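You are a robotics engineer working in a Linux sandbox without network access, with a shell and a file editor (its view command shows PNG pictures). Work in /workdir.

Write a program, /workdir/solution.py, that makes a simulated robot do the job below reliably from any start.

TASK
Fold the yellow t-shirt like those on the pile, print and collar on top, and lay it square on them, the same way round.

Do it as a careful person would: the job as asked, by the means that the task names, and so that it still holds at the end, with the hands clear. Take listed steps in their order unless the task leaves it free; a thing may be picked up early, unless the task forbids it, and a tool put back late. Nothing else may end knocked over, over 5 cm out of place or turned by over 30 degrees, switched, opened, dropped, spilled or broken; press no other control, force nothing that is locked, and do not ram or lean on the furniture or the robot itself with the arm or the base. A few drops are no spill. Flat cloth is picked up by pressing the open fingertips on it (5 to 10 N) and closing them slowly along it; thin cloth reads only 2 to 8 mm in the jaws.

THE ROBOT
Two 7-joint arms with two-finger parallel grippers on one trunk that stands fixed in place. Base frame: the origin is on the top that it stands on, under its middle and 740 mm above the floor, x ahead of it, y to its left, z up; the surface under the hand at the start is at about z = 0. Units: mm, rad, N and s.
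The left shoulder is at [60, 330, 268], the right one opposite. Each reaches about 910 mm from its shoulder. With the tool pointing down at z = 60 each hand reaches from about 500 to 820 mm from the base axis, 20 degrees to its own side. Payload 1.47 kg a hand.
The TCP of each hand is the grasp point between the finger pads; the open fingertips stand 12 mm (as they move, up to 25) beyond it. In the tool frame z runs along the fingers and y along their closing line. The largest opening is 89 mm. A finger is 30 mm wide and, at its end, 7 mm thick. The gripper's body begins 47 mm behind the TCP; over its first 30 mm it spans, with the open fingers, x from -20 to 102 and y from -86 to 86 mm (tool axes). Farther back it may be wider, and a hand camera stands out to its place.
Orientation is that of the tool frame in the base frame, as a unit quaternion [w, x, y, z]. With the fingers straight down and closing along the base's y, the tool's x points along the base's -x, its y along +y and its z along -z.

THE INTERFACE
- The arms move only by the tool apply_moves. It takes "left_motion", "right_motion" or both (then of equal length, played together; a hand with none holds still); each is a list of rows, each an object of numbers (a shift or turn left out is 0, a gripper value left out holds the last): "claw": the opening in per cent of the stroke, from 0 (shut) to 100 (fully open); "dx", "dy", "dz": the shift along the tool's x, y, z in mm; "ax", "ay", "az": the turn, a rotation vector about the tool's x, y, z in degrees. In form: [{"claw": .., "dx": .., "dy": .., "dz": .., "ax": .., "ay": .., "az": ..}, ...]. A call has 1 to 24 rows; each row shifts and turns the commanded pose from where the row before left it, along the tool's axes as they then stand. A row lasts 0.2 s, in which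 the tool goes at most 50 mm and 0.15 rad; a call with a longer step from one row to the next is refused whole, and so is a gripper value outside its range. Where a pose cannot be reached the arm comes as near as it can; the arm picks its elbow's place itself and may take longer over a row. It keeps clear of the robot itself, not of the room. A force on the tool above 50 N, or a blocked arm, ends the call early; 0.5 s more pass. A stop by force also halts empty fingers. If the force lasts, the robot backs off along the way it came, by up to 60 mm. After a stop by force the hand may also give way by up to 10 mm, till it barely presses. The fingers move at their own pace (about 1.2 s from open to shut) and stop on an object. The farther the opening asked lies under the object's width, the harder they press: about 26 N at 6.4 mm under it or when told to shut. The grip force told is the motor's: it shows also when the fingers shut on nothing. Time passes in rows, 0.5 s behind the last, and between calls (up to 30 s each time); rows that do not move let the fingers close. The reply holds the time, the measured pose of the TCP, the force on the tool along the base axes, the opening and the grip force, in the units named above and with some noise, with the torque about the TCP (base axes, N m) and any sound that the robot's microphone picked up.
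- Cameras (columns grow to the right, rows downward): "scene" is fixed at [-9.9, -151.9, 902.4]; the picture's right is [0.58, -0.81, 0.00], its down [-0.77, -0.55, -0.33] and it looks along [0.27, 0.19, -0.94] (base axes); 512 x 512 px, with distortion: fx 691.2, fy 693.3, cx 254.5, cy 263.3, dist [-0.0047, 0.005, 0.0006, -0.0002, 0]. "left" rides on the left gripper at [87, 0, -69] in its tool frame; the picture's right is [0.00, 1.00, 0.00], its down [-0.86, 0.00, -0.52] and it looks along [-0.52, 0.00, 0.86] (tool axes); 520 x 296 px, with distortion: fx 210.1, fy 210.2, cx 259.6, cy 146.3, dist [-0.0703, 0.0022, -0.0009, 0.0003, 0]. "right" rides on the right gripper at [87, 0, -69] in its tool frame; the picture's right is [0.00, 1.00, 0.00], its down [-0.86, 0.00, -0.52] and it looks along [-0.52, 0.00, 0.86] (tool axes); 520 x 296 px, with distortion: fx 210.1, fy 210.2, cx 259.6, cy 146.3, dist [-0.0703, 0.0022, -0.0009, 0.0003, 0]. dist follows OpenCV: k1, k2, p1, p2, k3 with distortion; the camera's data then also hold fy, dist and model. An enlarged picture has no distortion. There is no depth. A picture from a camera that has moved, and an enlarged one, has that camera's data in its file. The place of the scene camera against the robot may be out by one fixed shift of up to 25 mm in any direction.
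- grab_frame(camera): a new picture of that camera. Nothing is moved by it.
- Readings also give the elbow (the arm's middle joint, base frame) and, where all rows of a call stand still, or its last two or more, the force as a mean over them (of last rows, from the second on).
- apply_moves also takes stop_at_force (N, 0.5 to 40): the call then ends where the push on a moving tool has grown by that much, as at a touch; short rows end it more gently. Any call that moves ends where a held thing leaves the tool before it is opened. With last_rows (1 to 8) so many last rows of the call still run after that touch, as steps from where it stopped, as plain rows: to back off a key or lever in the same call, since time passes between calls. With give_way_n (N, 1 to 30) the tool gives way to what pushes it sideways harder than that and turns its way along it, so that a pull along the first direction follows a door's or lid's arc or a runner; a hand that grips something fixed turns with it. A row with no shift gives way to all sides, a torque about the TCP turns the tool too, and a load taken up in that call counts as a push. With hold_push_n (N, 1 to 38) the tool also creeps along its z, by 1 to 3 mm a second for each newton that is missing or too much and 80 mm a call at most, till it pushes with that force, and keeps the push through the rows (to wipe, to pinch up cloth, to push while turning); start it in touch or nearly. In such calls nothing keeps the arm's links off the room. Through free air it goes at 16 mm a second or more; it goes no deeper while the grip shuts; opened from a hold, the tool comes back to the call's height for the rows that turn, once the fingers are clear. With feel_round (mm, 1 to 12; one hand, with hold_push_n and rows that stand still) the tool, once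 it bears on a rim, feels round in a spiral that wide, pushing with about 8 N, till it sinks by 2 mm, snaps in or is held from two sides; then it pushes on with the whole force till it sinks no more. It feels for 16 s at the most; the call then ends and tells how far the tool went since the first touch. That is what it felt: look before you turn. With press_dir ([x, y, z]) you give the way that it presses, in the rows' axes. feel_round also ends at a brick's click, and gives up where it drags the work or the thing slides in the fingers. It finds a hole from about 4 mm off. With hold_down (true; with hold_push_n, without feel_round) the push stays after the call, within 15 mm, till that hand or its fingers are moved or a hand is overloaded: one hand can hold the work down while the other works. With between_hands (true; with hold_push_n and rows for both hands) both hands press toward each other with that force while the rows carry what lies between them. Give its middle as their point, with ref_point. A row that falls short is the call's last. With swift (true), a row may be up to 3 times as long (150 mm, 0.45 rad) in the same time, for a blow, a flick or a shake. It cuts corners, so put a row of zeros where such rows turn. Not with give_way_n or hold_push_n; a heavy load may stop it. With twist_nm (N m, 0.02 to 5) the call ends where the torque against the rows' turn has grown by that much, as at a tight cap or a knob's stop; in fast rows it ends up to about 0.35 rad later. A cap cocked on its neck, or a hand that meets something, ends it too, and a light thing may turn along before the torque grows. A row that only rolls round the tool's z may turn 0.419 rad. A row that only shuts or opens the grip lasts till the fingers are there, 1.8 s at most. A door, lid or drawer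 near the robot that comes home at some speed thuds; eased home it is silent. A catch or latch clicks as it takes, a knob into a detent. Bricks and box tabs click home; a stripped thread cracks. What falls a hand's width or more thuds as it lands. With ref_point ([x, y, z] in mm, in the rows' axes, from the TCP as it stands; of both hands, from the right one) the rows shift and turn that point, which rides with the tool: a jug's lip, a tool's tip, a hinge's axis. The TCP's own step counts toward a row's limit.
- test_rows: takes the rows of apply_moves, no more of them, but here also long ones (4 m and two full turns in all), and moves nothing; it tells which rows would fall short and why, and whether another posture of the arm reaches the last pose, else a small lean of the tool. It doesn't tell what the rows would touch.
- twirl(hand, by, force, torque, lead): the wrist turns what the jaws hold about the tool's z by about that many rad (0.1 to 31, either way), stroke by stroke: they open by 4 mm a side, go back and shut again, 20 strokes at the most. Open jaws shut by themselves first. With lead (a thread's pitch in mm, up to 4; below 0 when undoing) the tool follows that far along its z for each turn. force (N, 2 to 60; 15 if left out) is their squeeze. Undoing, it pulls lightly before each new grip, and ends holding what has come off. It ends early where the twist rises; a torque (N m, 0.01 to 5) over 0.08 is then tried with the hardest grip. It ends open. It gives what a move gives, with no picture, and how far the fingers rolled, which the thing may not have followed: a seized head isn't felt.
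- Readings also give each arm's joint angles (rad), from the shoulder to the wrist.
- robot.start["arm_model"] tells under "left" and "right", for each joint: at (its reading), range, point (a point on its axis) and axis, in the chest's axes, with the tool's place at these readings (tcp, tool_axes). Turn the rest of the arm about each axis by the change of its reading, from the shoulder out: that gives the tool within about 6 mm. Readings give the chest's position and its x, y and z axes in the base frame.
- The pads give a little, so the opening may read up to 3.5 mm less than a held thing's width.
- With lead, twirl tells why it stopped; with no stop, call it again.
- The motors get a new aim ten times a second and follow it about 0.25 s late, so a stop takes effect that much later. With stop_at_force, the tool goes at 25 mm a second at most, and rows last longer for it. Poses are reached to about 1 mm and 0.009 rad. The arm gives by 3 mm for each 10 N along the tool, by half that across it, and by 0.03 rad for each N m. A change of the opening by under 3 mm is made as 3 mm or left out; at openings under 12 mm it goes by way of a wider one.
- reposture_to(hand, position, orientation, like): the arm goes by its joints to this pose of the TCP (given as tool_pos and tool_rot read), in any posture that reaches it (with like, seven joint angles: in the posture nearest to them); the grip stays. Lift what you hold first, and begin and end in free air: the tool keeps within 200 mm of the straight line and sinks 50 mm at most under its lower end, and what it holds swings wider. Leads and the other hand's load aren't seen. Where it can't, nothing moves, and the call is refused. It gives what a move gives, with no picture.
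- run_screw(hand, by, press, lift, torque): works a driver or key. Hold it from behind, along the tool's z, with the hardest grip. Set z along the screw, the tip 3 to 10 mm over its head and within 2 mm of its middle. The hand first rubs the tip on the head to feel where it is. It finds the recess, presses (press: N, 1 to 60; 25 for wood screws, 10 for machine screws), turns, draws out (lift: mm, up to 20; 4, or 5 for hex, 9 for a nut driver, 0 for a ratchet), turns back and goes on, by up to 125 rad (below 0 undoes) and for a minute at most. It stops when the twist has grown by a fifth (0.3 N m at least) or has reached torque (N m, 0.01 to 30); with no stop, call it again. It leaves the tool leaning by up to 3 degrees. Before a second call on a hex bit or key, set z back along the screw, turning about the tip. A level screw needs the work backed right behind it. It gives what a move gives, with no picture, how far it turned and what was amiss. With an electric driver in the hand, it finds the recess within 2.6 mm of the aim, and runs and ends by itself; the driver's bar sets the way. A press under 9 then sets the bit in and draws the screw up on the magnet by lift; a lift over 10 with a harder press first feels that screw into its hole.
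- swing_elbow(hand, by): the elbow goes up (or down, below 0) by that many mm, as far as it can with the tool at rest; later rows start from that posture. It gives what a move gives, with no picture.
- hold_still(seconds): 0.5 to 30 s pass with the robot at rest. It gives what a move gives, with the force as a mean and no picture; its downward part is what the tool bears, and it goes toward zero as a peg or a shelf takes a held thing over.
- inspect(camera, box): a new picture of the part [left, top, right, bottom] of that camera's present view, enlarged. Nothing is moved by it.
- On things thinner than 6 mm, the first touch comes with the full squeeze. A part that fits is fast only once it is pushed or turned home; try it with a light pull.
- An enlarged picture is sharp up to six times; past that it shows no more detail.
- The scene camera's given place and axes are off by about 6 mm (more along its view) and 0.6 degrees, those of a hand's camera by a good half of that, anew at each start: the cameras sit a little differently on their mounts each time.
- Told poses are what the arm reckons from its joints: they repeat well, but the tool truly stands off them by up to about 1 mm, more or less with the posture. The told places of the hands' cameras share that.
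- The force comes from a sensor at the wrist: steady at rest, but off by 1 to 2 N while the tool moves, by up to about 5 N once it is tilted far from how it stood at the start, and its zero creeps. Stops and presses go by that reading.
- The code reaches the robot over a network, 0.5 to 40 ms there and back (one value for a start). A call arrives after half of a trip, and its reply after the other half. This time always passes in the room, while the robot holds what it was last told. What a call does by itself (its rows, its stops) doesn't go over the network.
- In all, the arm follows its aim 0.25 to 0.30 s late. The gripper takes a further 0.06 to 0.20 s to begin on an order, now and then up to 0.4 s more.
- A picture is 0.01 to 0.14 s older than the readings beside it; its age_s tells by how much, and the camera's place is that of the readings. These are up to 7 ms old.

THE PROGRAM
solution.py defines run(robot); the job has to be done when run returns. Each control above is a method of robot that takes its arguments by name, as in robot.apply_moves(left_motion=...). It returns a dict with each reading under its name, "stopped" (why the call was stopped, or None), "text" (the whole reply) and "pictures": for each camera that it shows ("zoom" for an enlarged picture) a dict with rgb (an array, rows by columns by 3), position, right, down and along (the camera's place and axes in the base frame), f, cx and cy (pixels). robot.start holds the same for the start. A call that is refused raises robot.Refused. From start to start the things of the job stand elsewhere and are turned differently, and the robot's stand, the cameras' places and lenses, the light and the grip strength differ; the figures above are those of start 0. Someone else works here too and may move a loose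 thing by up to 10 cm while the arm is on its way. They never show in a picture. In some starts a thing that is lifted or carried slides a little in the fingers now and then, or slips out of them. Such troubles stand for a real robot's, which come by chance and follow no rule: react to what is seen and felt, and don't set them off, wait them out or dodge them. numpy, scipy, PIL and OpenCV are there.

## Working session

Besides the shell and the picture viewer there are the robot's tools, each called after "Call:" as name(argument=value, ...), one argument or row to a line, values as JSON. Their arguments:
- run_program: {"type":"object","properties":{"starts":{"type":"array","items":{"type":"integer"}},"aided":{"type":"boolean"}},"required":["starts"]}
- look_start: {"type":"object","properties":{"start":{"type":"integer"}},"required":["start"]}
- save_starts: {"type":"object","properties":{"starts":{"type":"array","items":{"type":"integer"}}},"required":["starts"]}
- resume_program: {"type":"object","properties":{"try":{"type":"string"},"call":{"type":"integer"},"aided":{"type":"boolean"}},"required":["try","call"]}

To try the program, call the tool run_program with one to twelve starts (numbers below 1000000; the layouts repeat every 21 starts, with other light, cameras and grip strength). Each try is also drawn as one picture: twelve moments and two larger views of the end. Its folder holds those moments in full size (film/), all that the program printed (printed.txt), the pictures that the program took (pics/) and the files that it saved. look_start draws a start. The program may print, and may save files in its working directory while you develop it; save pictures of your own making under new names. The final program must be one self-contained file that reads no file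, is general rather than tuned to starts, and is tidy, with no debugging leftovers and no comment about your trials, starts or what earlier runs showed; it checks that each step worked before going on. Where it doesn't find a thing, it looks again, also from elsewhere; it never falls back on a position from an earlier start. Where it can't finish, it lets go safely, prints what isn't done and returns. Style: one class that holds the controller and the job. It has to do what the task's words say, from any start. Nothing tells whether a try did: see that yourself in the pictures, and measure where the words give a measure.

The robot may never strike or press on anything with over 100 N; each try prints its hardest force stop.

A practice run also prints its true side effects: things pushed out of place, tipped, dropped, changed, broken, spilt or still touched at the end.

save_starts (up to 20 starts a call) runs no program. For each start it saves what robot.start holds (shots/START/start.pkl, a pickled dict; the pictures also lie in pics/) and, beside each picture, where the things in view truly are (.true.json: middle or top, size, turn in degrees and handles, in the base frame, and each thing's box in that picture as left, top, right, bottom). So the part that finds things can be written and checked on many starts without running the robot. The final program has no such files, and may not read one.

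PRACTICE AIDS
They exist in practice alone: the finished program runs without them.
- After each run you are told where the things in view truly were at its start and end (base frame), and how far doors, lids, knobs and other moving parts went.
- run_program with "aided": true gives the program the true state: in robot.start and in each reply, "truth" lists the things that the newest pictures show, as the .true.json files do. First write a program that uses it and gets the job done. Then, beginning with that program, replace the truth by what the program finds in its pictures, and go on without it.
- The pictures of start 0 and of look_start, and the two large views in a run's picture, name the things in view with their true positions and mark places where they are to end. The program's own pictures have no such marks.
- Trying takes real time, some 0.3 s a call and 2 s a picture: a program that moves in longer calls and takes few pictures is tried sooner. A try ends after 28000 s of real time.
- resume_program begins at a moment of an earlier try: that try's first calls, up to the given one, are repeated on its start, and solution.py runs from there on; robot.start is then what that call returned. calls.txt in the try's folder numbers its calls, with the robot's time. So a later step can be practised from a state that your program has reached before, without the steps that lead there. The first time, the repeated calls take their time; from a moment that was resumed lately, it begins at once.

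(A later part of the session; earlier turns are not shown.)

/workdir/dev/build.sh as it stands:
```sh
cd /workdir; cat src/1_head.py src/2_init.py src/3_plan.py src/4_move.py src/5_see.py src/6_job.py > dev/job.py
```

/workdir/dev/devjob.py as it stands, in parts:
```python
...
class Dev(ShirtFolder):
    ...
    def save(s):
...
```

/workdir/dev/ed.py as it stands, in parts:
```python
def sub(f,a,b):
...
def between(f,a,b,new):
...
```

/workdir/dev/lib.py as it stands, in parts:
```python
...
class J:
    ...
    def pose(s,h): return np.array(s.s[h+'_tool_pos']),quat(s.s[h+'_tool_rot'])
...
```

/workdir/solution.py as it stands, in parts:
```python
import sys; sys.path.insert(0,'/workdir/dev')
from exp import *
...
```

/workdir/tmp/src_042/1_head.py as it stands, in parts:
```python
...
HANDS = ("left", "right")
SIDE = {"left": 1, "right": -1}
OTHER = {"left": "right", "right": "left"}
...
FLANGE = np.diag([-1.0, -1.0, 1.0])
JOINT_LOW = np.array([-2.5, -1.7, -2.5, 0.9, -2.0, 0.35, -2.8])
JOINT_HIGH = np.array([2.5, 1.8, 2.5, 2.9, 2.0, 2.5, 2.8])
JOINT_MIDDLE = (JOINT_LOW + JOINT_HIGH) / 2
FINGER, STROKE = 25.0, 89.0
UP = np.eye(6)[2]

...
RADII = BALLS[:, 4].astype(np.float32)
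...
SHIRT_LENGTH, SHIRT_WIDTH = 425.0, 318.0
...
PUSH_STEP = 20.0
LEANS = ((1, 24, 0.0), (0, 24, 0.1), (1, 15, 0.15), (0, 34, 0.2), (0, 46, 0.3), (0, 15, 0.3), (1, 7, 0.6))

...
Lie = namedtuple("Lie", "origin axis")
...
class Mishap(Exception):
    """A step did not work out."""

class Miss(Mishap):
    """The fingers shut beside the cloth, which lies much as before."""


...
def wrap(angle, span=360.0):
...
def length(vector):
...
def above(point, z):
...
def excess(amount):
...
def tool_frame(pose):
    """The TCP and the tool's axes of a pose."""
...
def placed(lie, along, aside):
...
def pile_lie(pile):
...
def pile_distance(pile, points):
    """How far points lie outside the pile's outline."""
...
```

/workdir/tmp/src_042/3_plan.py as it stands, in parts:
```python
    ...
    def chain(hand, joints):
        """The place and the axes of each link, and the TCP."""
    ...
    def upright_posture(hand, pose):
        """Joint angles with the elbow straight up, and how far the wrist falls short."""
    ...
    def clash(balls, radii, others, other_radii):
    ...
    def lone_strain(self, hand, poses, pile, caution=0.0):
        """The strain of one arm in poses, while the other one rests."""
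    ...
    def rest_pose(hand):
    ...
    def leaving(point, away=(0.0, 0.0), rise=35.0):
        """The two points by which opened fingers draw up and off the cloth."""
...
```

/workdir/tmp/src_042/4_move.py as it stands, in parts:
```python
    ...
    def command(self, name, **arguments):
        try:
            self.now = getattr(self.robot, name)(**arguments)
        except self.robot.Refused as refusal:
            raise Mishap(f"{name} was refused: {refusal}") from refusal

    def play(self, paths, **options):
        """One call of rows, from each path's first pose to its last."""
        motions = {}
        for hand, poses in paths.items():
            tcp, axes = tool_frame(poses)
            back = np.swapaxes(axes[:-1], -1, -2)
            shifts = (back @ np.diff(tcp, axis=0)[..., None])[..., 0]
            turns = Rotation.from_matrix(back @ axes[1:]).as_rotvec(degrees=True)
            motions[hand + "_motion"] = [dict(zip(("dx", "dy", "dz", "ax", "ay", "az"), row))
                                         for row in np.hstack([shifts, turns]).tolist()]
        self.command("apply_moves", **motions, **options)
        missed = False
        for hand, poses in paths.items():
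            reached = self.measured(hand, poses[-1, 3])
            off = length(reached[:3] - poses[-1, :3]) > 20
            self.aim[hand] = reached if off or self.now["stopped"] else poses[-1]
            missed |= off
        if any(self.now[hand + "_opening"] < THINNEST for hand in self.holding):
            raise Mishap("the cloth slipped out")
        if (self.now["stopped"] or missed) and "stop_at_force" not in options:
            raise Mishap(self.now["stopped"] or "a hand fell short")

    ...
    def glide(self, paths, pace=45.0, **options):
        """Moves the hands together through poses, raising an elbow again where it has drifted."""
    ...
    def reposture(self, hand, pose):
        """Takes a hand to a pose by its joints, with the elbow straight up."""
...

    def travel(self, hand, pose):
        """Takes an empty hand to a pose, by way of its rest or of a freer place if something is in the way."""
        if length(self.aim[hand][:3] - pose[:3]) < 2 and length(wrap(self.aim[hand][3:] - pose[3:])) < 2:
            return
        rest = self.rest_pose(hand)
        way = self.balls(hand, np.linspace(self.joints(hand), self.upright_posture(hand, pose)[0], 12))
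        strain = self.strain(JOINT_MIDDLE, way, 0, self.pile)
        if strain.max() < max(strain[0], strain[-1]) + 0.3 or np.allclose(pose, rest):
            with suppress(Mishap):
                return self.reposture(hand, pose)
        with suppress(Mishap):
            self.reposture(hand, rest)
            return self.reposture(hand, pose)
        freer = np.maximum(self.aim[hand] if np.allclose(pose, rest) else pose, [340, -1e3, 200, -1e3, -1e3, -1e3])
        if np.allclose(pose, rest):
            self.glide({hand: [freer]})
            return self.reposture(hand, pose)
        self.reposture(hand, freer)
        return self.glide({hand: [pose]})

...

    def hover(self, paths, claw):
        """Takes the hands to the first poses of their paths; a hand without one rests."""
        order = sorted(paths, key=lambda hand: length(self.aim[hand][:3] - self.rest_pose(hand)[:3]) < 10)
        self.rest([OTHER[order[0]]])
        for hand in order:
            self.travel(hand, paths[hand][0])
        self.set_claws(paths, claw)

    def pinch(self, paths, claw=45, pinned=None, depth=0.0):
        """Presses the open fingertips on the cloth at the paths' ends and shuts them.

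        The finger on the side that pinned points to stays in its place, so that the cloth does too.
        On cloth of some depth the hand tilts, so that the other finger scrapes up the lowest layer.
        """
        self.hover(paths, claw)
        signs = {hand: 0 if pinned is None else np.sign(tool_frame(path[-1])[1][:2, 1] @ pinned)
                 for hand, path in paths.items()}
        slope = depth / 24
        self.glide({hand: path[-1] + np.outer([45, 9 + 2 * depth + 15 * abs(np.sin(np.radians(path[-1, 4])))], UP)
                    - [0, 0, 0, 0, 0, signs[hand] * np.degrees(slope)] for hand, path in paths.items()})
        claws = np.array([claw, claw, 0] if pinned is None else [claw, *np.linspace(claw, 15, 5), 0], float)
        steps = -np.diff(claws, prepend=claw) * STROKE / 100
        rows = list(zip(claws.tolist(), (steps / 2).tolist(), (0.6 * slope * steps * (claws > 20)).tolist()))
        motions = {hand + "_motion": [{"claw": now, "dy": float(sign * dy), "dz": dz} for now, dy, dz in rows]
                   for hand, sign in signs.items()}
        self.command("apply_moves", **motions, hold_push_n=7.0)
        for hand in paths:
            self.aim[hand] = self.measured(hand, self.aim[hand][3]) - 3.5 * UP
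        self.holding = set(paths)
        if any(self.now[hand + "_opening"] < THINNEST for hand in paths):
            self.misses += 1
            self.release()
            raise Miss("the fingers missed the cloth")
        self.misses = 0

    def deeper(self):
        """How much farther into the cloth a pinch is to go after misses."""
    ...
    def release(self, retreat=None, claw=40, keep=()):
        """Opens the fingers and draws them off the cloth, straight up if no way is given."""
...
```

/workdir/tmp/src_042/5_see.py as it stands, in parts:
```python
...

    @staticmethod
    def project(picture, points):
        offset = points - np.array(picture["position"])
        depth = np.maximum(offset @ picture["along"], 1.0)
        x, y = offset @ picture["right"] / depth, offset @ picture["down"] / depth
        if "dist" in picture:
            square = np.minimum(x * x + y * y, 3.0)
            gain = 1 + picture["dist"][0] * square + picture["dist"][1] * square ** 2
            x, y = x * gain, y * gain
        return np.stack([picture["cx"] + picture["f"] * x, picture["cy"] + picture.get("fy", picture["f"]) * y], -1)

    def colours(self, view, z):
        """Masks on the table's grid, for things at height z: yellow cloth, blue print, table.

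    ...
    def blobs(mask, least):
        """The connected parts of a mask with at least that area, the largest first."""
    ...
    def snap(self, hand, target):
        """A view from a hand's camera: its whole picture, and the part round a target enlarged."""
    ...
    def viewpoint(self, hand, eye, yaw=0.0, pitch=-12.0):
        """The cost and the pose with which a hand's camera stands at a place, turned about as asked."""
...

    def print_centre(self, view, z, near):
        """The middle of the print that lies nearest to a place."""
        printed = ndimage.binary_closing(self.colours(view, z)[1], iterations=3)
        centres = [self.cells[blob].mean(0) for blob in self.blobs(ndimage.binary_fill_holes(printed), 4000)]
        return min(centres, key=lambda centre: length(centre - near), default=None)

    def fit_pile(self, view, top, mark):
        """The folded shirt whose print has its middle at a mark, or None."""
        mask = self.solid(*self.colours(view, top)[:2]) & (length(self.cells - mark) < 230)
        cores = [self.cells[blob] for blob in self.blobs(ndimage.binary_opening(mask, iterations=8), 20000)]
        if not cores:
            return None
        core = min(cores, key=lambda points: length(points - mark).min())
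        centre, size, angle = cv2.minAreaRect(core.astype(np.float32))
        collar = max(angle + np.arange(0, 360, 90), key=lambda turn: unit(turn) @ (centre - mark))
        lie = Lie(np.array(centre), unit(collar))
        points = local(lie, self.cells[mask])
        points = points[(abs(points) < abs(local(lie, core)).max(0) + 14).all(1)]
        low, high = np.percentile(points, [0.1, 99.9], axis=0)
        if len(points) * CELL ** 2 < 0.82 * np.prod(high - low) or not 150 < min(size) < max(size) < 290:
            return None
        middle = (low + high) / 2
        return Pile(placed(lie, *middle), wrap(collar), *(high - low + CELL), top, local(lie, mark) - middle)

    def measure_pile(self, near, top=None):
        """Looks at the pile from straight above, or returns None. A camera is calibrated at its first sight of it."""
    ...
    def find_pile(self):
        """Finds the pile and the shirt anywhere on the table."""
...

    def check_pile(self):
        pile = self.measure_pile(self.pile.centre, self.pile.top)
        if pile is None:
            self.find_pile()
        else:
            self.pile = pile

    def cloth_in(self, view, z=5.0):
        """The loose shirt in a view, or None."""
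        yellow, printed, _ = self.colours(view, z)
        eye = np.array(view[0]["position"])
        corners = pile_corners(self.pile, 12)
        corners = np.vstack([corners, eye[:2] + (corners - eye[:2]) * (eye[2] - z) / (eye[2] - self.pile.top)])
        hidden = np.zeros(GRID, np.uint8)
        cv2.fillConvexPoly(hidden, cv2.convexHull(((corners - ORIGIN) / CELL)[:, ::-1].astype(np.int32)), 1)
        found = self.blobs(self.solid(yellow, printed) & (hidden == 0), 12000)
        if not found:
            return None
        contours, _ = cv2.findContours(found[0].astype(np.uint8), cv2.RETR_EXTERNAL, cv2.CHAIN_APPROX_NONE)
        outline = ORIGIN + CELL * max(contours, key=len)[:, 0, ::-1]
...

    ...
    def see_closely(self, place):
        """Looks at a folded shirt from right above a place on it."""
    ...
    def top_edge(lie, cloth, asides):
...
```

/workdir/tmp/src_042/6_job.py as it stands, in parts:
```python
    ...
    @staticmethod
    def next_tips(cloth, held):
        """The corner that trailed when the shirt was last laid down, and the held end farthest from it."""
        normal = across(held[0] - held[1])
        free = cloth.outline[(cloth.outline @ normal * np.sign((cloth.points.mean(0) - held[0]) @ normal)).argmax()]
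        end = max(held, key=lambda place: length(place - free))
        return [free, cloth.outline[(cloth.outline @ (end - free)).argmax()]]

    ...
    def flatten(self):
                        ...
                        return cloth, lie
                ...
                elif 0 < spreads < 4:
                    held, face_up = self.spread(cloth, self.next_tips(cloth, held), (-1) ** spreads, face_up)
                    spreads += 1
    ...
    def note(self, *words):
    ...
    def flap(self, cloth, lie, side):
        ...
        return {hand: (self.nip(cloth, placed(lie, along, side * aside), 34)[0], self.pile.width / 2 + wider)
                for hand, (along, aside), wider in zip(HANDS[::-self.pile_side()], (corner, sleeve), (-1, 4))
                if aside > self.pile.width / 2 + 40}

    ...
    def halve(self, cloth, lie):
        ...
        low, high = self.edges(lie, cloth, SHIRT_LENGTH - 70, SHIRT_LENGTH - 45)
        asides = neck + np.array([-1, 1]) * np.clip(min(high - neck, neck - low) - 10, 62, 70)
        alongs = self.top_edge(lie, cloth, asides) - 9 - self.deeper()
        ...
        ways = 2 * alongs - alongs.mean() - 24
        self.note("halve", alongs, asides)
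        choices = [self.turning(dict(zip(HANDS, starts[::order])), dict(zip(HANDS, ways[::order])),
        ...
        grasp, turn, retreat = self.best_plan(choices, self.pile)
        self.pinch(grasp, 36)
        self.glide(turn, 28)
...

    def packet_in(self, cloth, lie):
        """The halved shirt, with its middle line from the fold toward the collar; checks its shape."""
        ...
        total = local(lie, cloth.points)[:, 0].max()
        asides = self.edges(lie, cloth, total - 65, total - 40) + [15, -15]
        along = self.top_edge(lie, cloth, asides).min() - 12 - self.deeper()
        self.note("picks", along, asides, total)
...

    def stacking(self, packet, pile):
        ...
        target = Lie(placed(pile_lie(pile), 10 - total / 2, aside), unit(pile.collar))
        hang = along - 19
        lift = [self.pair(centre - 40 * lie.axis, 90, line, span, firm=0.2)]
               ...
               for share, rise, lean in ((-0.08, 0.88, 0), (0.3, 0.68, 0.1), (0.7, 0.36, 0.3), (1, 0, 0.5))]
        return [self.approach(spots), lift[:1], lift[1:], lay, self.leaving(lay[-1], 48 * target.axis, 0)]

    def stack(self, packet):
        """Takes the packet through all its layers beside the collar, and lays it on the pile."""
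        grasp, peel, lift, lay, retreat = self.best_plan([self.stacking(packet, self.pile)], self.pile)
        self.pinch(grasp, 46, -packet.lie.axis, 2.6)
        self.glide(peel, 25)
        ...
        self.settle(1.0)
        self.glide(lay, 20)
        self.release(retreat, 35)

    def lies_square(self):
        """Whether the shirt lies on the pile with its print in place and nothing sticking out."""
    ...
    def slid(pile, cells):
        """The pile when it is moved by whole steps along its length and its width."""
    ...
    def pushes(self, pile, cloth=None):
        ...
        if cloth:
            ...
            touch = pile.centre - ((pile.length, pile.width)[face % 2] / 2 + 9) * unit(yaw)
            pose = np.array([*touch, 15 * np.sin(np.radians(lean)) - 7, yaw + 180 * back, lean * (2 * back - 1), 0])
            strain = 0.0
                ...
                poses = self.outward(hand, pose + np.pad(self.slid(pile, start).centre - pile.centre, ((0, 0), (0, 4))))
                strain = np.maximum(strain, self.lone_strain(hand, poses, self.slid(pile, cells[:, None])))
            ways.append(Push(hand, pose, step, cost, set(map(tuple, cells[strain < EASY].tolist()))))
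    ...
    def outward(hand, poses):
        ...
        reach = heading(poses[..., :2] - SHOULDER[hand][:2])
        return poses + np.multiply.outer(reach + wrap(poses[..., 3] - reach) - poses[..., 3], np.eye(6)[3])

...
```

View /workdir/tmp/a.png

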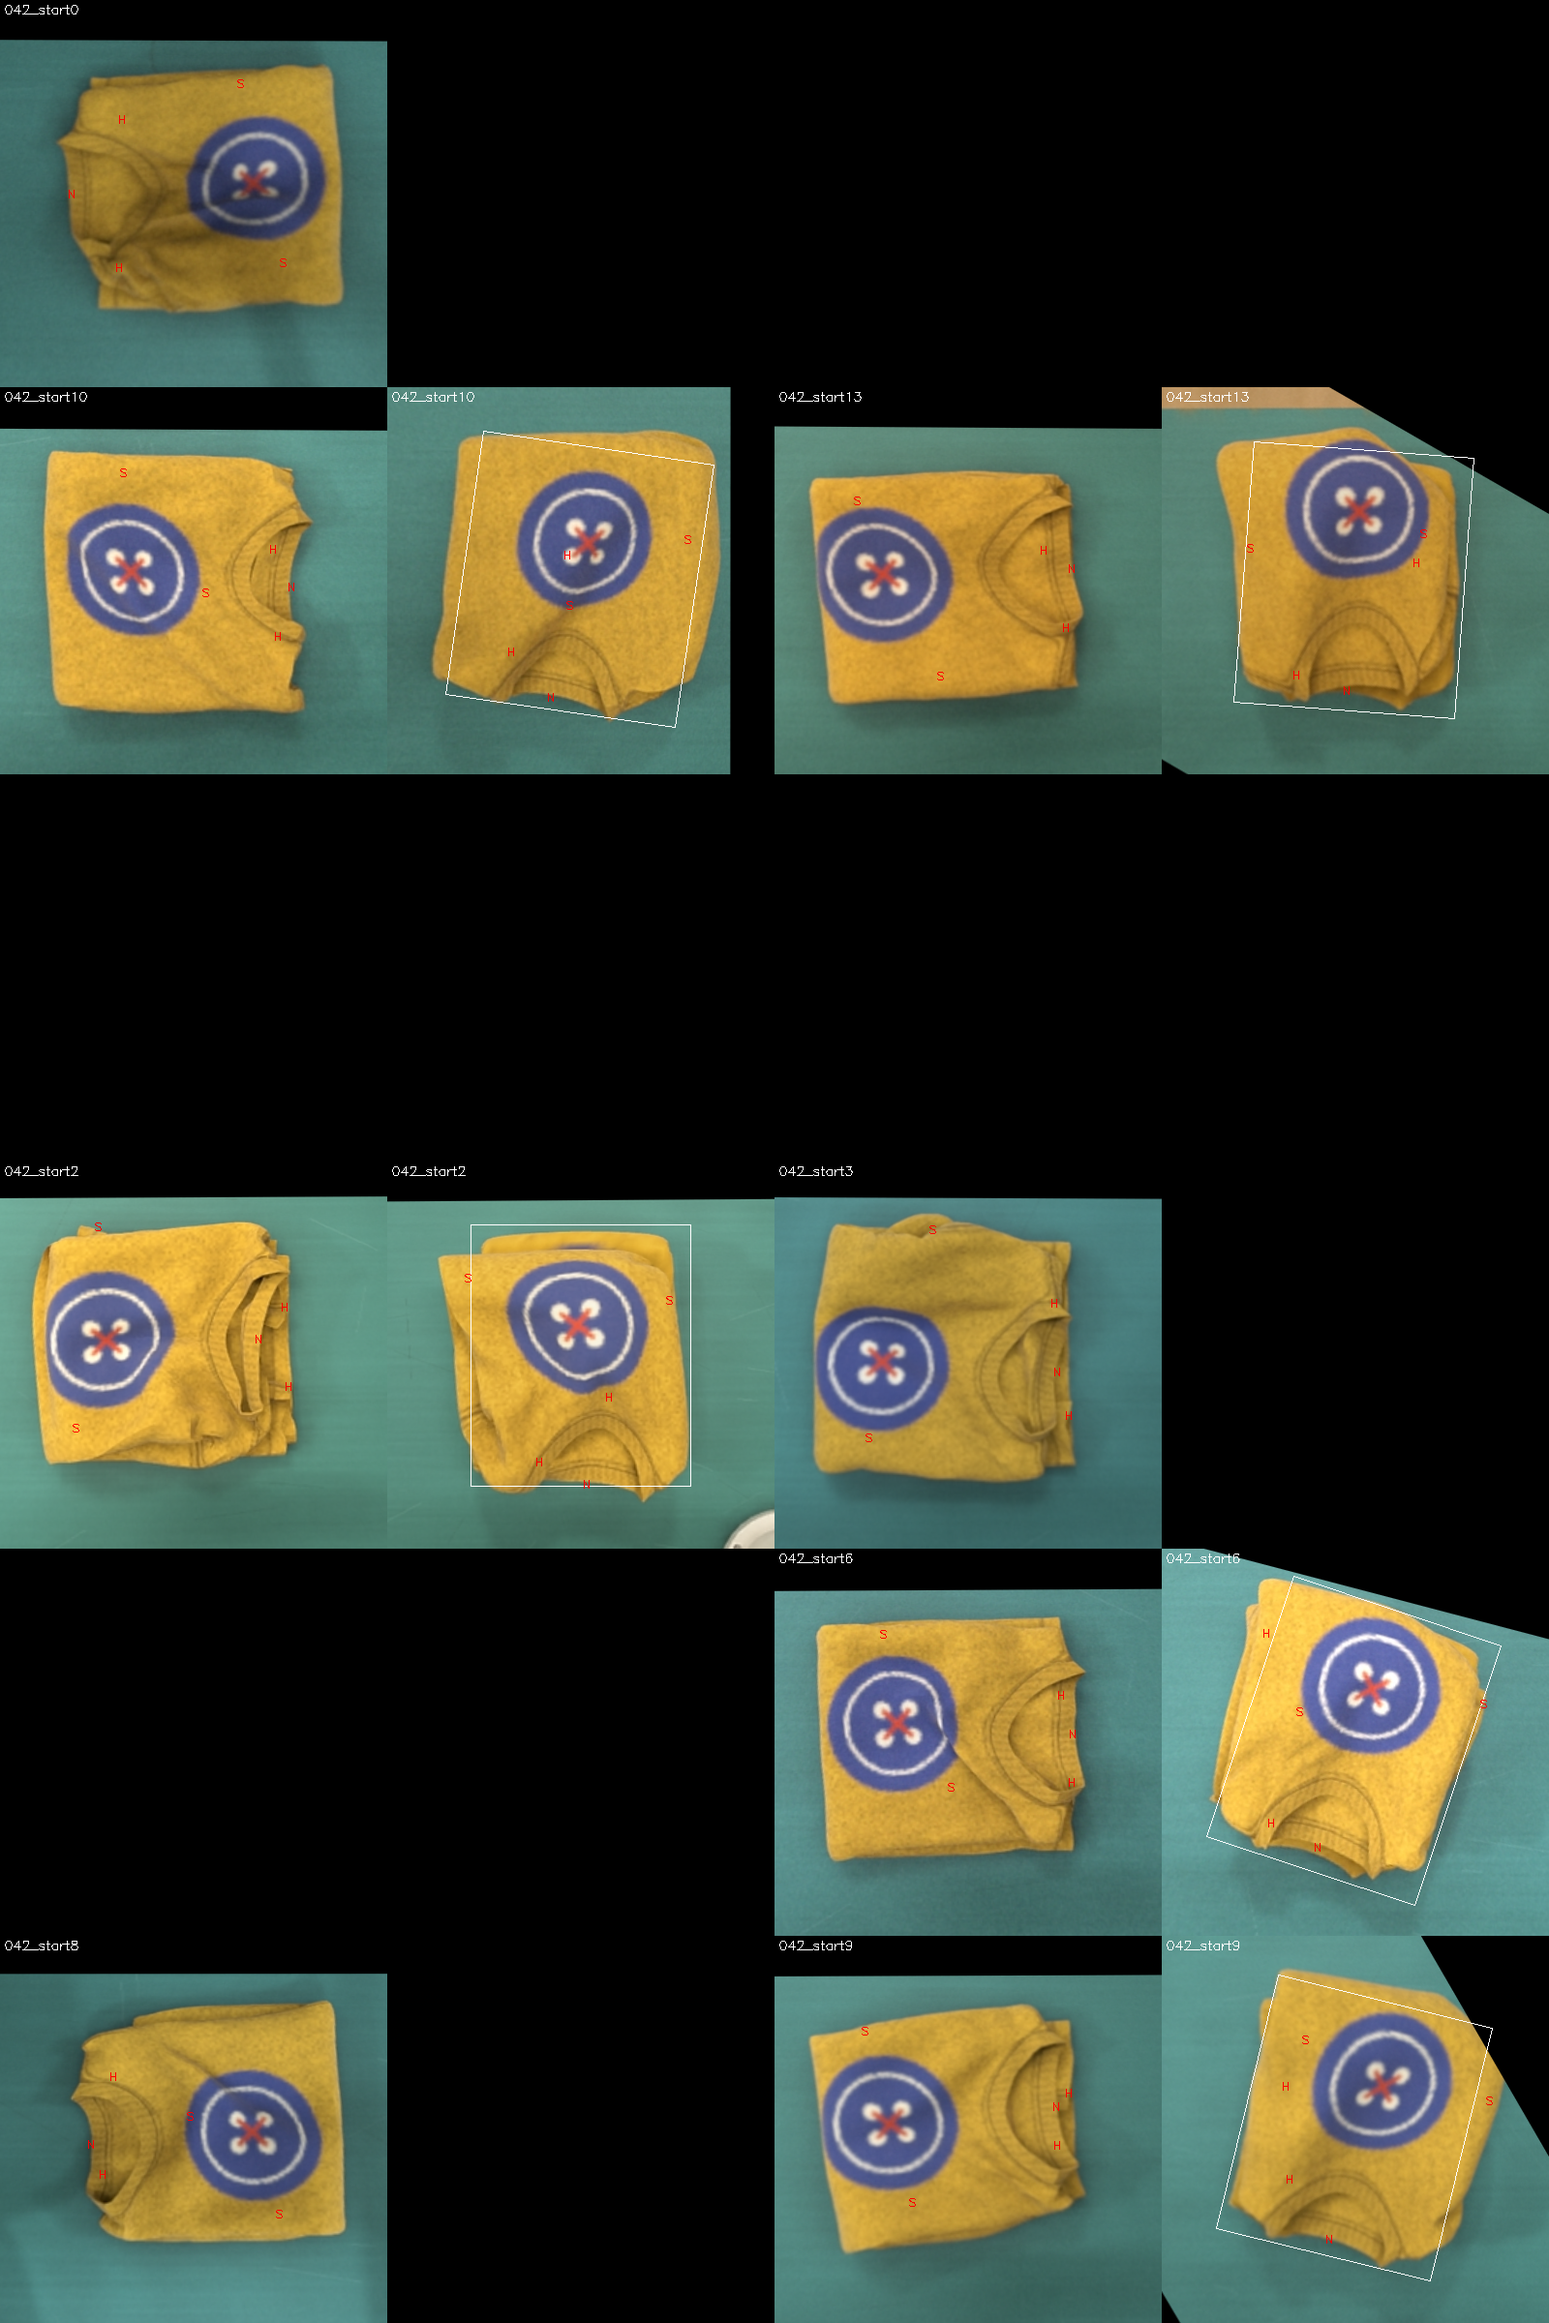

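```bash
cd /workdir; cat > tmp/e1.py <<'EOF'
import sys; sys.path.insert(0,'/workdir/dev')
from ed import *
sub('1_head.py','''class Miss(Mishap):''','''class Blocked(Mishap):
    """An arm has no free way, and has not moved."""


class Miss(Mishap):''')
sub('1_head.py','0.9, -2.0, 0.35, -2.8]','0.9, -2.0, 0.3, -2.8]')
sub('1_head.py','UP = np.eye(6)[2]','UP, YAW, _, ROLL = np.eye(6)[2:]')
sub('6_job.py','np.eye(6)[3])','YAW)')
sub('1_head.py','LEANS = ((1, 24, 0.0), (0, 24, 0.1), (1, 15, 0.15), (0, 34, 0.2), (0, 46, 0.3), (0, 15, 0.3), (1, 7, 0.6))','LEANS = ((1, 12, 0.0), (1, 6, 0.2), (0, 15, 0.5), (0, 24, 1.0))')
sub('4_move.py','raise Mishap(f"{name} was refused','raise Blocked(f"{name} was refused')
between('4_move.py','    def play(','        missed = False','''    @staticmethod
    def rows(poses):
        """The rows that lead from the first of some poses through the others."""
        tcp, axes = tool_frame(poses)
        back = np.swapaxes(axes[:-1], -1, -2)
        shifts = (back @ np.diff(tcp, axis=0)[..., None])[..., 0]
        turns = Rotation.from_matrix(back @ axes[1:]).as_rotvec(degrees=True)
        return [dict(zip(("dx", "dy", "dz", "ax", "ay", "az"), row)) for row in np.hstack([shifts, turns]).tolist()]

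    def play(self, paths, **options):
        """One call of rows, from each path's first pose to its last."""
        self.command("apply_moves", **{hand + "_motion": self.rows(poses) for hand, poses in paths.items()}, **options)
''')
between('4_move.py','    def travel(','    def hover(','''    def risk(self, hand, poses):
        """How much more than at its ends an arm is strained while its joints go straight from pose to pose."""
        postures = [self.joints(hand), *self.upright_posture(hand, np.array(poses))[0]]
        joints = np.vstack([np.linspace(start, end, 14) for start, end in zip(postures, postures[1:])])
        balls, tcp = self.balls(hand, joints), self.chain(hand, joints)[2]
        strain = self.strain(JOINT_MIDDLE, balls, 0, self.pile)
        strain += 0.5 * self.clash(balls, RADII, self.balls(OTHER[hand], self.joints(OTHER[hand])), RADII)
        floor = 45 if self.pile is None else np.maximum(self.pile.top - excess(pile_distance(self.pile, tcp[:, :2]) / 12), 35)
        strain += excess(1 - (tcp[:, 2] - FINGER - floor) / 20)
        return strain.max() - max(strain[0], strain[-1])

    def travel(self, hand, pose):
        """Takes an empty hand to a pose, by way of another place if something is in the way."""
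        if length(self.aim[hand][:3] - pose[:3]) < 2 and length(wrap(self.aim[hand][3:] - pose[3:])) < 2:
            return
        yaw = np.clip((self.aim[hand][3] + pose[3]) / 2, -90, 90)
        routes = [[pose]] + [[np.array([x, y, 280, yaw, 0, 0]), pose] for x in (320, 420) for y in range(-440, 441, 220)]
        for _ in range(4):
            risks = [self.risk(hand, routes[0])]
            if risks[0] > 0.3:
                risks += [self.risk(hand, route) for route in routes[1:]]
            if min(risks) > 1:
                break
            ways = [length(np.diff([self.aim[hand], *route], axis=0)[:, :3]).sum() for route in routes[:len(risks)]]
            with suppress(Blocked):
                for stop in routes.pop(np.argmin(np.add(risks, np.array(ways) / 3000))):
                    self.reposture(hand, stop)
                return
        raise Blocked("an arm has no free way")

    def rest(self, hands=HANDS):
        """Takes hands to their rests, but the other one first if it is in the way."""
        for hand in sorted(hands, key=lambda hand: -SIDE[hand] * self.aim[hand][1]):
            try:
                self.travel(hand, self.rest_pose(hand))
            except Blocked:
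                if OTHER[hand] in self.holding:
                    raise
                self.travel(OTHER[hand], self.rest_pose(OTHER[hand]))
                self.travel(hand, self.rest_pose(hand))

''')
between('4_move.py','        On cloth of some depth','        self.command("apply_moves", **motions, hold','''        On cloth of some depth the hand tilts as it shuts, so that the other finger scrapes along the table.
        """
        self.hover(paths, claw)
        claws = np.array([claw] * 3 + [0] if pinned is None else [claw, claw, *np.linspace(claw, 15, 3 + claw // 16), 0])
        halves = claws * STROKE / 200
        starts, motions = {}, {}
        for hand, path in paths.items():
            sign = 0 if pinned is None else np.sign(tool_frame(path[-1])[1][:2, 1] @ pinned)
            poses = path[-1] - np.outer(np.degrees(depth / np.maximum(2 * halves, 2.8 * depth + 1)), sign * ROLL)
            finger = sign * halves[:, None] * tool_frame(poses)[1][..., 1]
            poses[:, :3] += finger[0] - finger
            starts[hand] = poses[0] + np.outer([45, 9 + depth / 2 + 15 * abs(np.sin(np.radians(path[-1, 4])))], UP)
            motions[hand + "_motion"] = [dict(row, claw=float(now)) for row, now in zip(self.rows(poses), claws[1:])]
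        self.glide(starts)
''')
# pushes
sub('6_job.py','15 * np.sin(np.radians(lean)) - 7, yaw','15 * np.sin(np.radians(lean)) - 9, yaw')
sub('6_job.py','self.lone_strain(hand, poses, self.slid(pile, cells[:, None])))','self.lone_strain(hand, poses, None if back else self.slid(pile, cells[:, None])))')
# pile
between('5_see.py','    def print_centre(','    def fit_pile(','''    def print_centre(self, view, z, near):
        """The middle of the round print that lies nearest to a place, also if a part of it is hidden."""
        printed = ndimage.binary_closing(self.colours(view, z)[1], iterations=3)
        centres = []
        for blob in self.blobs(ndimage.binary_fill_holes(printed), 4000):
            middle, circle = self.cells[blob].mean(0), cv2.minEnclosingCircle(self.cells[blob].astype(np.float32))[0]
            centres.append(middle if length(middle - circle) < 2.5 else np.array(circle))
        return min(centres, key=lambda centre: length(centre - near), default=None)

''')
between('5_see.py','    def check_pile(','    def cloth_in(','''    def check_pile(self):
        """Sees where the pile now stands. While it is bare, its top shirt counts."""
        pile = self.measure_pile(self.pile.centre, self.pile.top)
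        if pile is None:
            self.find_pile()
            return
        shift = (0, 0) if self.stacked else np.subtract(pile.mark, self.pile.mark)
        self.pile = self.pile._replace(centre=placed(pile_lie(pile), *shift), collar=pile.collar)

''')
# folds
sub('6_job.py','(corner, sleeve), (-1, 4))','(corner, sleeve), (-4, 1))')
between('6_job.py','        asides = neck + np.array','        self.note("halve"','''        asides = neck + np.array([-1, 1]) * np.clip(min(high - neck, neck - low) - 14, 62, 74)
        alongs = self.top_edge(lie, cloth, asides) - 12 - self.deeper()
        starts = [placed(lie, *pick) for pick in zip(alongs, asides)]
        ways = 2 * alongs - alongs.mean() - 32
''')
sub('6_job.py','self.pinch(grasp, 36)','self.pinch(grasp, 46, -lie.axis, 5.0)')
sub('6_job.py','''+ [15, -15]
        along = self.top_edge(lie, cloth, asides).min() - 12 - self.deeper()''','''+ [19, -19]
        along = self.top_edge(lie, cloth, np.r_[asides, asides + [-10, 10]]).max() - 19''')
sub('6_job.py','hang = along - 19','hang = along - 27')
sub('6_job.py','self.leaving(lay[-1], 48 * target.axis, 0)','self.leaving(lay[-1], 60 * target.axis, 0)')
sub('6_job.py','self.pinch(grasp, 46, -packet.lie.axis, 2.6)','self.pinch(grasp, 64, -packet.lie.axis, 10.0)')
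sub('6_job.py','''        self.glide(lay, 20)
        self.release(retreat, 35)''','''        self.glide(lay, 20)
        self.release(retreat, 45)''')
# next tips
sub('6_job.py','''    def next_tips(cloth, held):
        """The corner that trailed when the shirt was last laid down, and the held end farthest from it."""''','''    def next_tips(cloth, held, farther):
        """The corner that trailed when the shirt was last laid down, and the held end farther from it or nearer."""''')
sub('6_job.py','end = max(held, key=lambda place: length(place - free))','end = (max if farther else min)(held, key=lambda place: length(place - free))')
sub('6_job.py','self.next_tips(cloth, held), (-1) ** spreads','self.next_tips(cloth, held, spreads != 2), (-1) ** spreads')
EOF
python tmp/e1.py && bash dev/build.sh && sed -n '/def pinch/,/def deeper/p' src/4_move.py; cat dev/exp.py | head -40; cat solution.py
```

```text
    def pinch(self, paths, claw=45, pinned=None, depth=0.0):
        """Presses the open fingertips on the cloth at the paths' ends and shuts them.

        The finger on the side that pinned points to stays in its place, so that the cloth does too.
        On cloth of some depth the hand tilts as it shuts, so that the other finger scrapes along the table.
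        """
        self.hover(paths, claw)
        claws = np.array([claw] * 3 + [0] if pinned is None else [claw, claw, *np.linspace(claw, 15, 3 + claw // 16), 0])
        halves = claws * STROKE / 200
        starts, motions = {}, {}
        for hand, path in paths.items():
            sign = 0 if pinned is None else np.sign(tool_frame(path[-1])[1][:2, 1] @ pinned)
            poses = path[-1] - np.outer(np.degrees(depth / np.maximum(2 * halves, 2.8 * depth + 1)), sign * ROLL)
            finger = sign * halves[:, None] * tool_frame(poses)[1][..., 1]
            poses[:, :3] += finger[0] - finger
            starts[hand] = poses[0] + np.outer([45, 9 + depth / 2 + 15 * abs(np.sin(np.radians(path[-1, 4])))], UP)
            motions[hand + "_motion"] = [dict(row, claw=float(now)) for row, now in zip(self.rows(poses), claws[1:])]
        self.glide(starts)
        self.command("apply_moves", **motions, hold_push_n=7.0)
        for hand in paths:
            self.aim[hand] = self.measured(hand, self.aim[hand][3]) - 3.5 * UP
        self.holding = set(paths)
        if any(self.now[hand + "_opening"] < THINNEST for hand in paths):
            self.misses += 1
            self.release()
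            raise Miss("the fingers missed the cloth")
        self.misses = 0

    def deeper(self):
from devjob import *
def variant(tag):
    for n in range(99):
        try: os.close(os.open('/workdir/tmp/lock_%s_%d'%(tag,n),os.O_CREAT|os.O_EXCL)); return n
        except FileExistsError: pass
def foldend(j,packet,pile,hands=HANDS,bite=30):
    lie,_,total=packet
    last = 90 + wrap(pile.collar, 180)
    order = 1 if abs(wrap(last - pile.collar - 90)) < 90 else -1
    line = 90 + wrap(heading(order * across(lie.axis)) - 90)
    line = line if abs(line - last) < 180 else line - 360 * np.sign(line - last)
    span=0 if len(hands)==1 else np.ptp(packet.picks[:,1])
    mid=packet.picks[:,1].mean()
    centre=placed(lie,bite,mid)
    spots={h:(placed(lie,bite-22,mid)+SIDE[h]*span/2*unit(line),line+90) for h in hands}
    target=Lie(placed(pile_lie(pile),-total/2,mid),unit(pile.collar)); hang=total-bite
    lift=[j.pair(centre+30*lie.axis,90,line,span,firm=.2)]
    lift+=j.wheel((centre+80*lie.axis,placed(target,total+20,0)),pile.top+hang+45,(line,last),span)
    lay=[j.pair(placed(target,a,0),pile.top+z,last,span,firm=f,lean=l*target.axis,bias=2) for a,z,f,l in
         ((total+20,hang+5,.2,0),(total-30,hang-10,.2,0),(bite+70,95,.3,.2),(bite+25,48,.4,.3),(bite,30,.5,.4))]
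    st=[j.approach(spots),lift[:1],lift[1:],lay,j.leaving(lay[-1],-55*target.axis,0)]
    return [st[0]]+[[{h:p[h] for h in hands} for p in s] for s in st[1:]]
import sys; sys.path.insert(0,'/workdir/dev')
from exp import *
def run(robot):
    v=variant('a'); j=Dev(robot,('040',174)); j.note('variant',v,time.time())
    try:
        lie=j.extra['lie']
        cloth=j.see_closely(placed(lie,SHIRT_LENGTH/5,0))
        packet=j.packet_in(cloth,Lie(lie.origin,-lie.axis))
        hands=HANDS if v==0 else ('right',)
        grasp,peel,lift,lay,retreat=j.best_plan([foldend(j,packet,j.pile,hands)],j.pile)
        j.pinch(grasp,50,packet.lie.axis,2.6)
        j.glide(peel,25); j.stacked=True; j.glide(lift,30); j.settle(1.0)
        for c in ('scene','left','right'): j.robot.grab_frame(camera=c)
        j.glide(lay,20); j.release(retreat,35)
        j.note(j.lies_square()); j.save()
        j.hover({'left':[j.viewpoint('left',above(j.pile.centre+[60,-260],250),60,-50)[1]]},100); j.snap('left',above(j.pile.centre,60))
    except Exception: j.note(traceback.format_exc())
    j.rest()
```

```bash
cd /workdir; python - <<'EOF'
import sys; sys.path.insert(0,'/workdir/dev')
from ed import *
sub('4_move.py','''        return [dict(zip(("dx", "dy", "dz", "ax", "ay", "az"), row)) for row in np.hstack([shifts, turns]).tolist()]''','''        return [dict(zip(("dx", "dy", "dz", "ax", "ay", "az"), row)) for row in np.hstack([shifts, turns]).round(4).tolist()]''')
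EOF
bash dev/build.sh
cat > solution.py <<'EOF'
import sys; sys.path.insert(0,'/workdir/dev')
from exp import *
def run(robot):
    j=Dev(robot,('040',174))
    try:
        lie=j.extra['lie']
        cloth=j.see_closely(placed(lie,SHIRT_LENGTH/5,0))
        packet=j.packet_in(cloth,Lie(lie.origin,-lie.axis))
        j.stack(packet)
        j.note(j.lies_square()); j.save()
        j.hover({'left':[j.viewpoint('left',above(j.pile.centre+[60,-260],250),60,-50)[1]]},100); j.snap('left',above(j.pile.centre,60))
    except Exception: j.note(traceback.format_exc())
    j.rest()
EOF
```

```text
(no output)
```

Call:
resume_program(
  try="040_start4",
  call=174,
  aided=true,
)

```text
start 4: the program ran to its end; ended at 367 s after 26 calls; force stops 0; side effects: none; picture: runs/045_start4/film.png
truly, at the start (base frame, mm): yellow t-shirt middle [306.0, -7.0, 26.0], its own corners (two of the hem, then the upper outer ends) [[288.0, -4.0, 1.0], [331.0, -55.0, 1.0], [358.0, -87.0, 5.0], [229.0, 54.0, 1.0]], the middle of its top edge [326.0, -121.0, 1.0], 24% lying open; folded yellow t-shirt middle [351.0, 310.0, 52.0], turned 89.0 degrees; folded yellow t-shirt middle [344.0, 305.0, 31.0], turned 90.0 degrees; folded yellow t-shirt middle [351.0, 314.0, 10.0], turned 88.0 degrees
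truly, at the end (base frame, mm): yellow t-shirt middle [369.0, 309.0, 77.0], its own corners (two of the hem, then the upper outer ends) [[260.0, 280.0, 81.0], [252.0, 339.0, 67.0], [446.0, 366.0, 78.0], [422.0, 250.0, 71.0]], the middle of its top edge [261.0, 313.0, 71.0], 26% lying open; folded yellow t-shirt middle [350.0, 317.0, 52.0], turned 91.0 degrees; folded yellow t-shirt middle [342.0, 311.0, 31.0], turned 92.0 degrees; folded yellow t-shirt middle [350.0, 315.0, 10.0], turned 88.0 degrees
```

```bash
cd /workdir; cat runs/045_start4/log.txt | cut -c1-250; sed -E 's/ T\[[^]]*\]//g; s/ e\[[^]]*\]//g' runs/045_start4/moves.txt | cut -c1-250; python dev/ends.py '045_start*' '040_start4'; ls runs/045_start4/pics
```

```text
[2s t=315 c177]   true [[389, -241, 8], [319, -243, 14], [313, -63, 17], [430, -80, 9]] neck [353.0, -235.0, 15.0] 0.26
[3s t=315 c177] packet [-3.3  4. ] crooked -6.364686158154391 print [50.2  4.7] neck -1.3673868863958418
[3s t=315 c177] picks 190.09093282123487 [-78.   68.5] 210.97688320361777
[3s t=315 c177] > stack
[4s t=315 c177] > pinch 64 [0. 1.] 10.0 plans 15/0.03
[60s t=326 c182]   grip [5.1, 7.2]
[403s t=360 c196]   true [[260, 280, 81], [252, 339, 67], [446, 366, 78], [422, 250, 71]] neck [261.0, 313.0, 71.0] 0.26
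[404s t=360 c196] square [ 1.  1.  1. 11.] print off [-11.    9.2]
[404s t=360 c196] True
[407s t=363 c199]   true [[260, 280, 81], [252, 339, 67], [446, 366, 78], [422, 250, 71]] neck [261.0, 313.0, 71.0] 0.26
[6s t=317 c178] reposture_to {'hand': 'left'} l:[224, -226, 110, -5, 0, 0] F[-0.6, 0.8, -0.7] o88.8 q3=0.0 r:[400, -440, 260, 0, 0, 0] F[-0.6, -0.3, 0.0] o30.9 q3=-0.0  
[9s t=320 c179] reposture_to {'hand': 'right'} l:[224, -226, 110, -5, 0, 0] F[-0.2, 0.3, 0.1] o88.8 q3=0.0 r:[473, -248, 110, -4, 0, 0] F[-1.0, 0.0, -0.4] o30.9 q3=0.0  
[11s t=322 c180] apply_moves {'left_motion': 1, 'right_motion': 1} l:[224, -226, 110, -5, 0, 0] F[-0.1, 0.4, 0.0] o56.7 q3=0.0 r:[474, -247, 110, -4, 0, 0] F[-0.7, -0.1, -0.1] o56.7 q3=0.0  
[19s t=323 c181] apply_moves {'left_motion': 4, 'right_motion': 4} l:[276, -231, 14, -4, 0, 10] F[-0.1, 0.3, -0.1] o56.7 q3=-0.0 r:[422, -242, 17, -5, 12, 10] F[-0.8, -0.2, -0.3] o56.7 q3=0.0  
[60s t=326 c182] apply_moves {'left_motion': 9, 'right_motion': 9, 'hold_push_n': 7.0} l:[278, -200, 6, -5, 0, 20] F[0.2, -0.6, 2.7] o5.1 q3=-0.0 r:[424, -211, 10, -5, 12, 20] F[-1.3, -1.7, 4.4] o7.2 q3=0.1  
[100s t=328 c183] apply_moves {'left_motion': 4, 'right_motion': 4} l:[277, -191, 90, -4, 0, 0] F[0.6, 0.6, -0.2] o4.5 q3=0.0 r:[425, -202, 91, -4, 24, 0] F[-1.2, -0.1, -0.3] o6.0 q3=0.0  
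[187s t=334 c184] apply_moves {'left_motion': 24, 'right_motion': 24} l:[385, 206, 279, -58, 0, 0] F[0.1, -0.1, 0.1] o4.5 q3=-0.5 r:[461, 83, 279, -58, 12, 0] F[-1.1, -0.1, -0.7] o6.0 q3=0.2  
[198s t=336 c185] apply_moves {'left_motion': 4, 'right_motion': 4} l:[419, 292, 279, -72, 0, 0] F[0.1, -0.1, -0.4] o4.5 q3=-0.7 r:[463, 153, 279, -72, 12, 0] F[-0.7, 0.2, -0.8] o6.0 q3=0.2  
[233s t=338 c186] reposture_to {'hand': 'left'} l:[419, 292, 279, -72, 0, 0] F[0.0, 0.1, 0.1] o4.5 q3=-0.0 r:[463, 152, 279, -72, 12, 0] F[-0.9, 0.0, -0.7] o6.0 q3=0.2  
[258s t=340 c187] apply_moves {'left_motion': 5, 'right_motion': 5} l:[463, 394, 279, -90, 0, 0] F[0.3, 0.5, 0.2] o4.5 q3=-0.2 r:[463, 245, 279, -90, 12, 12] F[-0.7, 0.2, -0.6] o6.0 q3=0.1  
[278s t=341 c188] hold_still {'seconds': 1.0} l:[463, 393, 279, -90, 0, 0] F[0.2, 0.0, -0.1] o4.5 q3=-0.2 r:[462, 246, 279, -90, 12, 12] F[-0.9, 0.1, -0.7] o6.0 q3=0.1  
[352s t=346 c189] apply_moves {'left_motion': 16, 'right_motion': 16} l:[286, 393, 81, -90, -12, 0] F[0.4, -0.3, 0.1] o4.5 q3=-0.4 r:[284, 245, 83, -75, 0, 12] F[0.0, 0.1, 0.8] o6.3 q3=0.1  
[372s t=348 c190] apply_moves {'left_motion': 3, 'right_motion': 3} l:[286, 393, 81, -90, -12, 0] F[0.3, 0.4, 0.4] o40.5 q3=-0.4 r:[283, 244, 82, -75, 0, 12] F[-0.6, -0.2, -0.4] o40.5 q3=0.1  
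[391s t=350 c191] apply_moves {'left_motion': 5, 'right_motion': 5} l:[226, 394, 181, -90, -12, -24] F[-0.3, 0.4, 0.0] o40.5 q3=-0.3 r:[224, 245, 183, -75, 0, 12] F[-1.1, -0.1, -0.4] o40.5 q3=0.2  
[395s t=354 c192] reposture_to {'hand': 'right'} l:[226, 394, 181, -90, -12, -24] F[-0.3, 0.4, 0.0] o40.5 q3=-0.3 r:[400, -440, 260, 0, 0, 0] F[-0.9, -0.1, -0.5] o40.5 q3=-0.0  
[400s t=359 c193] reposture_to {'hand': 'left'} l:[336, 250, 360, 75, -12, 0] F[-0.3, 0.4, 0.1] o40.5 q3=-0.0 r:[400, -440, 260, 0, 0, 0] F[-0.8, 0.1, -0.5] o40.5 q3=-0.0  
[402s t=360 c194] apply_moves {'left_motion': 1} l:[336, 250, 360, 75, -12, 0] F[-0.3, 0.2, 0.1] o88.8 q3=-0.0 r:[400, -440, 260, 0, 0, 0] F[-0.8, 0.1, -0.6] o40.5 q3=-0.0  
[406s t=363 c197] reposture_to {'hand': 'left'} l:[421, 68, 123, 60, -50, 0] F[-0.7, 0.0, 0.3] o88.8 q3=-0.0 r:[400, -440, 260, 0, 0, 0] F[-0.7, 0.1, -0.5] o40.5 q3=-0.0  
[412s t=367 c200] reposture_to {'hand': 'left'} l:[400, 440, 260, 0, 0, 0] F[0.0, 0.1, 0.2] o88.8 q3=-0.0 r:[400, -440, 260, 0, 0, 0] F[-0.8, 0.1, -0.5] o40.5 q3=-0.0  
216_zoom.json
216_zoom.png
218_left.json
218_left.png
219_zoom.json
219_zoom.png
239_left.json
239_left.png
240_zoom.json
240_zoom.png
242_left.json
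242_left.png
243_zoom.json
243_zoom.png
```

View /workdir/tmp/a.png

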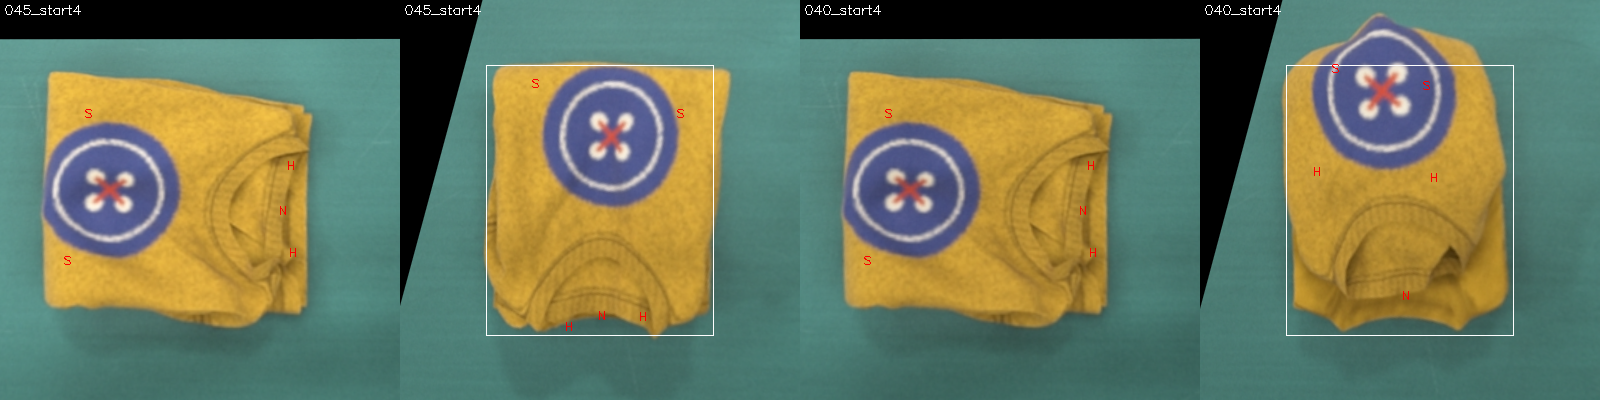

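```bash
cd /workdir; python -c "
from PIL import Image
a=Image.open('runs/045_start4/pics/243_zoom.png'); b=Image.open('runs/045_start4/pics/240_zoom.png'); print(a.size)
c=Image.new('RGB',(a.width+b.width,max(a.height,b.height))); c.paste(a,(0,0)); c.paste(b,(a.width,0)); c.save('tmp/a.png')"; (python dev/slides.py 1 2 5 6 8 9 > tmp/s1.txt 2>&1 & python dev/slides.py 10 13 14 15 16 20 > tmp/s2.txt 2>&1; wait); cat tmp/s1.txt tmp/s2.txt
```

```text
(520, 295)
== 1 [204. -80.] -14.0
   aside [ 360. -410.]
   shove [204. -80.] [310. 347.] left [256.   6.]
   stack:24/0.46
   shove [310. 347.] [262. 153.] left [436.  12.]
   shove [262. 153.] [204. -80.] right [436.  12.]
   7s
== 2 [221. 534.] -179.0
   shove [221. 534.] [221. 554.] right [ 91. -24.]
   shove [221. 554.] [281. 555.] left [  1. -24.]
   stack:38/0.09
   shove [281. 555.] [221. 554.] left [ 1. 12.]
   8s
== 5 [326. 253.] -150.0
   shove [326. 253.] [395. 293.] right [210.  12.]
   shove [395. 293.] [365. 345.] left [300.  12.]
   stack:27/0.04
   shove [365. 345.] [395. 293.] left [120.  12.]
   shove [395. 293.] [326. 253.] left [30. 12.]
   6s
== 6 [218. 549.] 151.0
   shove [218. 549.] [375. 462.] left [511.  12.]
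   stack:28/0.47
   shove [375. 462.] [218. 549.] left [331.  12.]
   5s
== 8 [ 259. -148.] 28.0
   shove [ 259. -148.] [ 362. -342.] right [478.  12.]
   stack:19/0.13
   shove [ 362. -342.] [ 259. -148.] right [298.  12.]
   6s
== 9 [290. 692.] 165.0
   shove [290. 692.] [406. 661.] left [525.  12.]
   shove [406. 661.] [328. 371.] left [435.  12.]
   stack:20/0.12
   shove [328. 371.] [406. 661.] left [615.   6.]
   shove [406. 661.] [290. 692.] left [345.   6.]
   6s
== 10 [277. 111.] 169.0
   shove [277. 111.] [323. 347.] left [619.  12.]
   stack:19/0.01
   shove [323. 347.] [277. 111.] left [439.  12.]
   4s
== 13 [213. 640.] 173.0
   shove [213. 640.] [392. 618.] left [533.  12.]
   shove [392. 618.] [360. 360.] left [443.  12.]
   stack:15/0.06
   shove [360. 360.] [392. 618.] left [623.   6.]
   shove [392. 618.] [213. 640.] left [353.  12.]
   6s
== 14 [296. 491.] -172.0
   stack:23/0.06
   1s
== 15 [290. 512.] 171.0
   stack:31/0.10
   2s
== 16 [268. 455.] 170.0
MISHAP the arms cannot reach
   stack:493/46.41
   left strain 0.01 at [214 537  79  80  12 -24] q [ 1.29 -0.4   0.    2.85 -0.55  0.94  0.24] short 1 rear -20 front 246
   right strain 46.41 at [381 298 281 -11  -2   0] q [ 1.12  0.97  0.    0.4  -0.05  1.76  1.31] short 39 rear -18 front 471
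   gap 27 [63, 10, 15] [330 517 193  80   0   0] [305 375 193  95 -12 -12]
  
   2s
== 20 [263.  88.] -165.0
   shove [263.  88.] [232. 204.] left [285.  12.]
   shove [232. 204.] [367. 240.] right [195.   6.]
   shove [367. 240.] [341. 337.] left [285.  12.]
   stack:18/0.00
   shove [341. 337.] [398. 124.] left [105.   6.]
   shove [398. 124.] [263.  88.] left [15. 12.]
   7s
```

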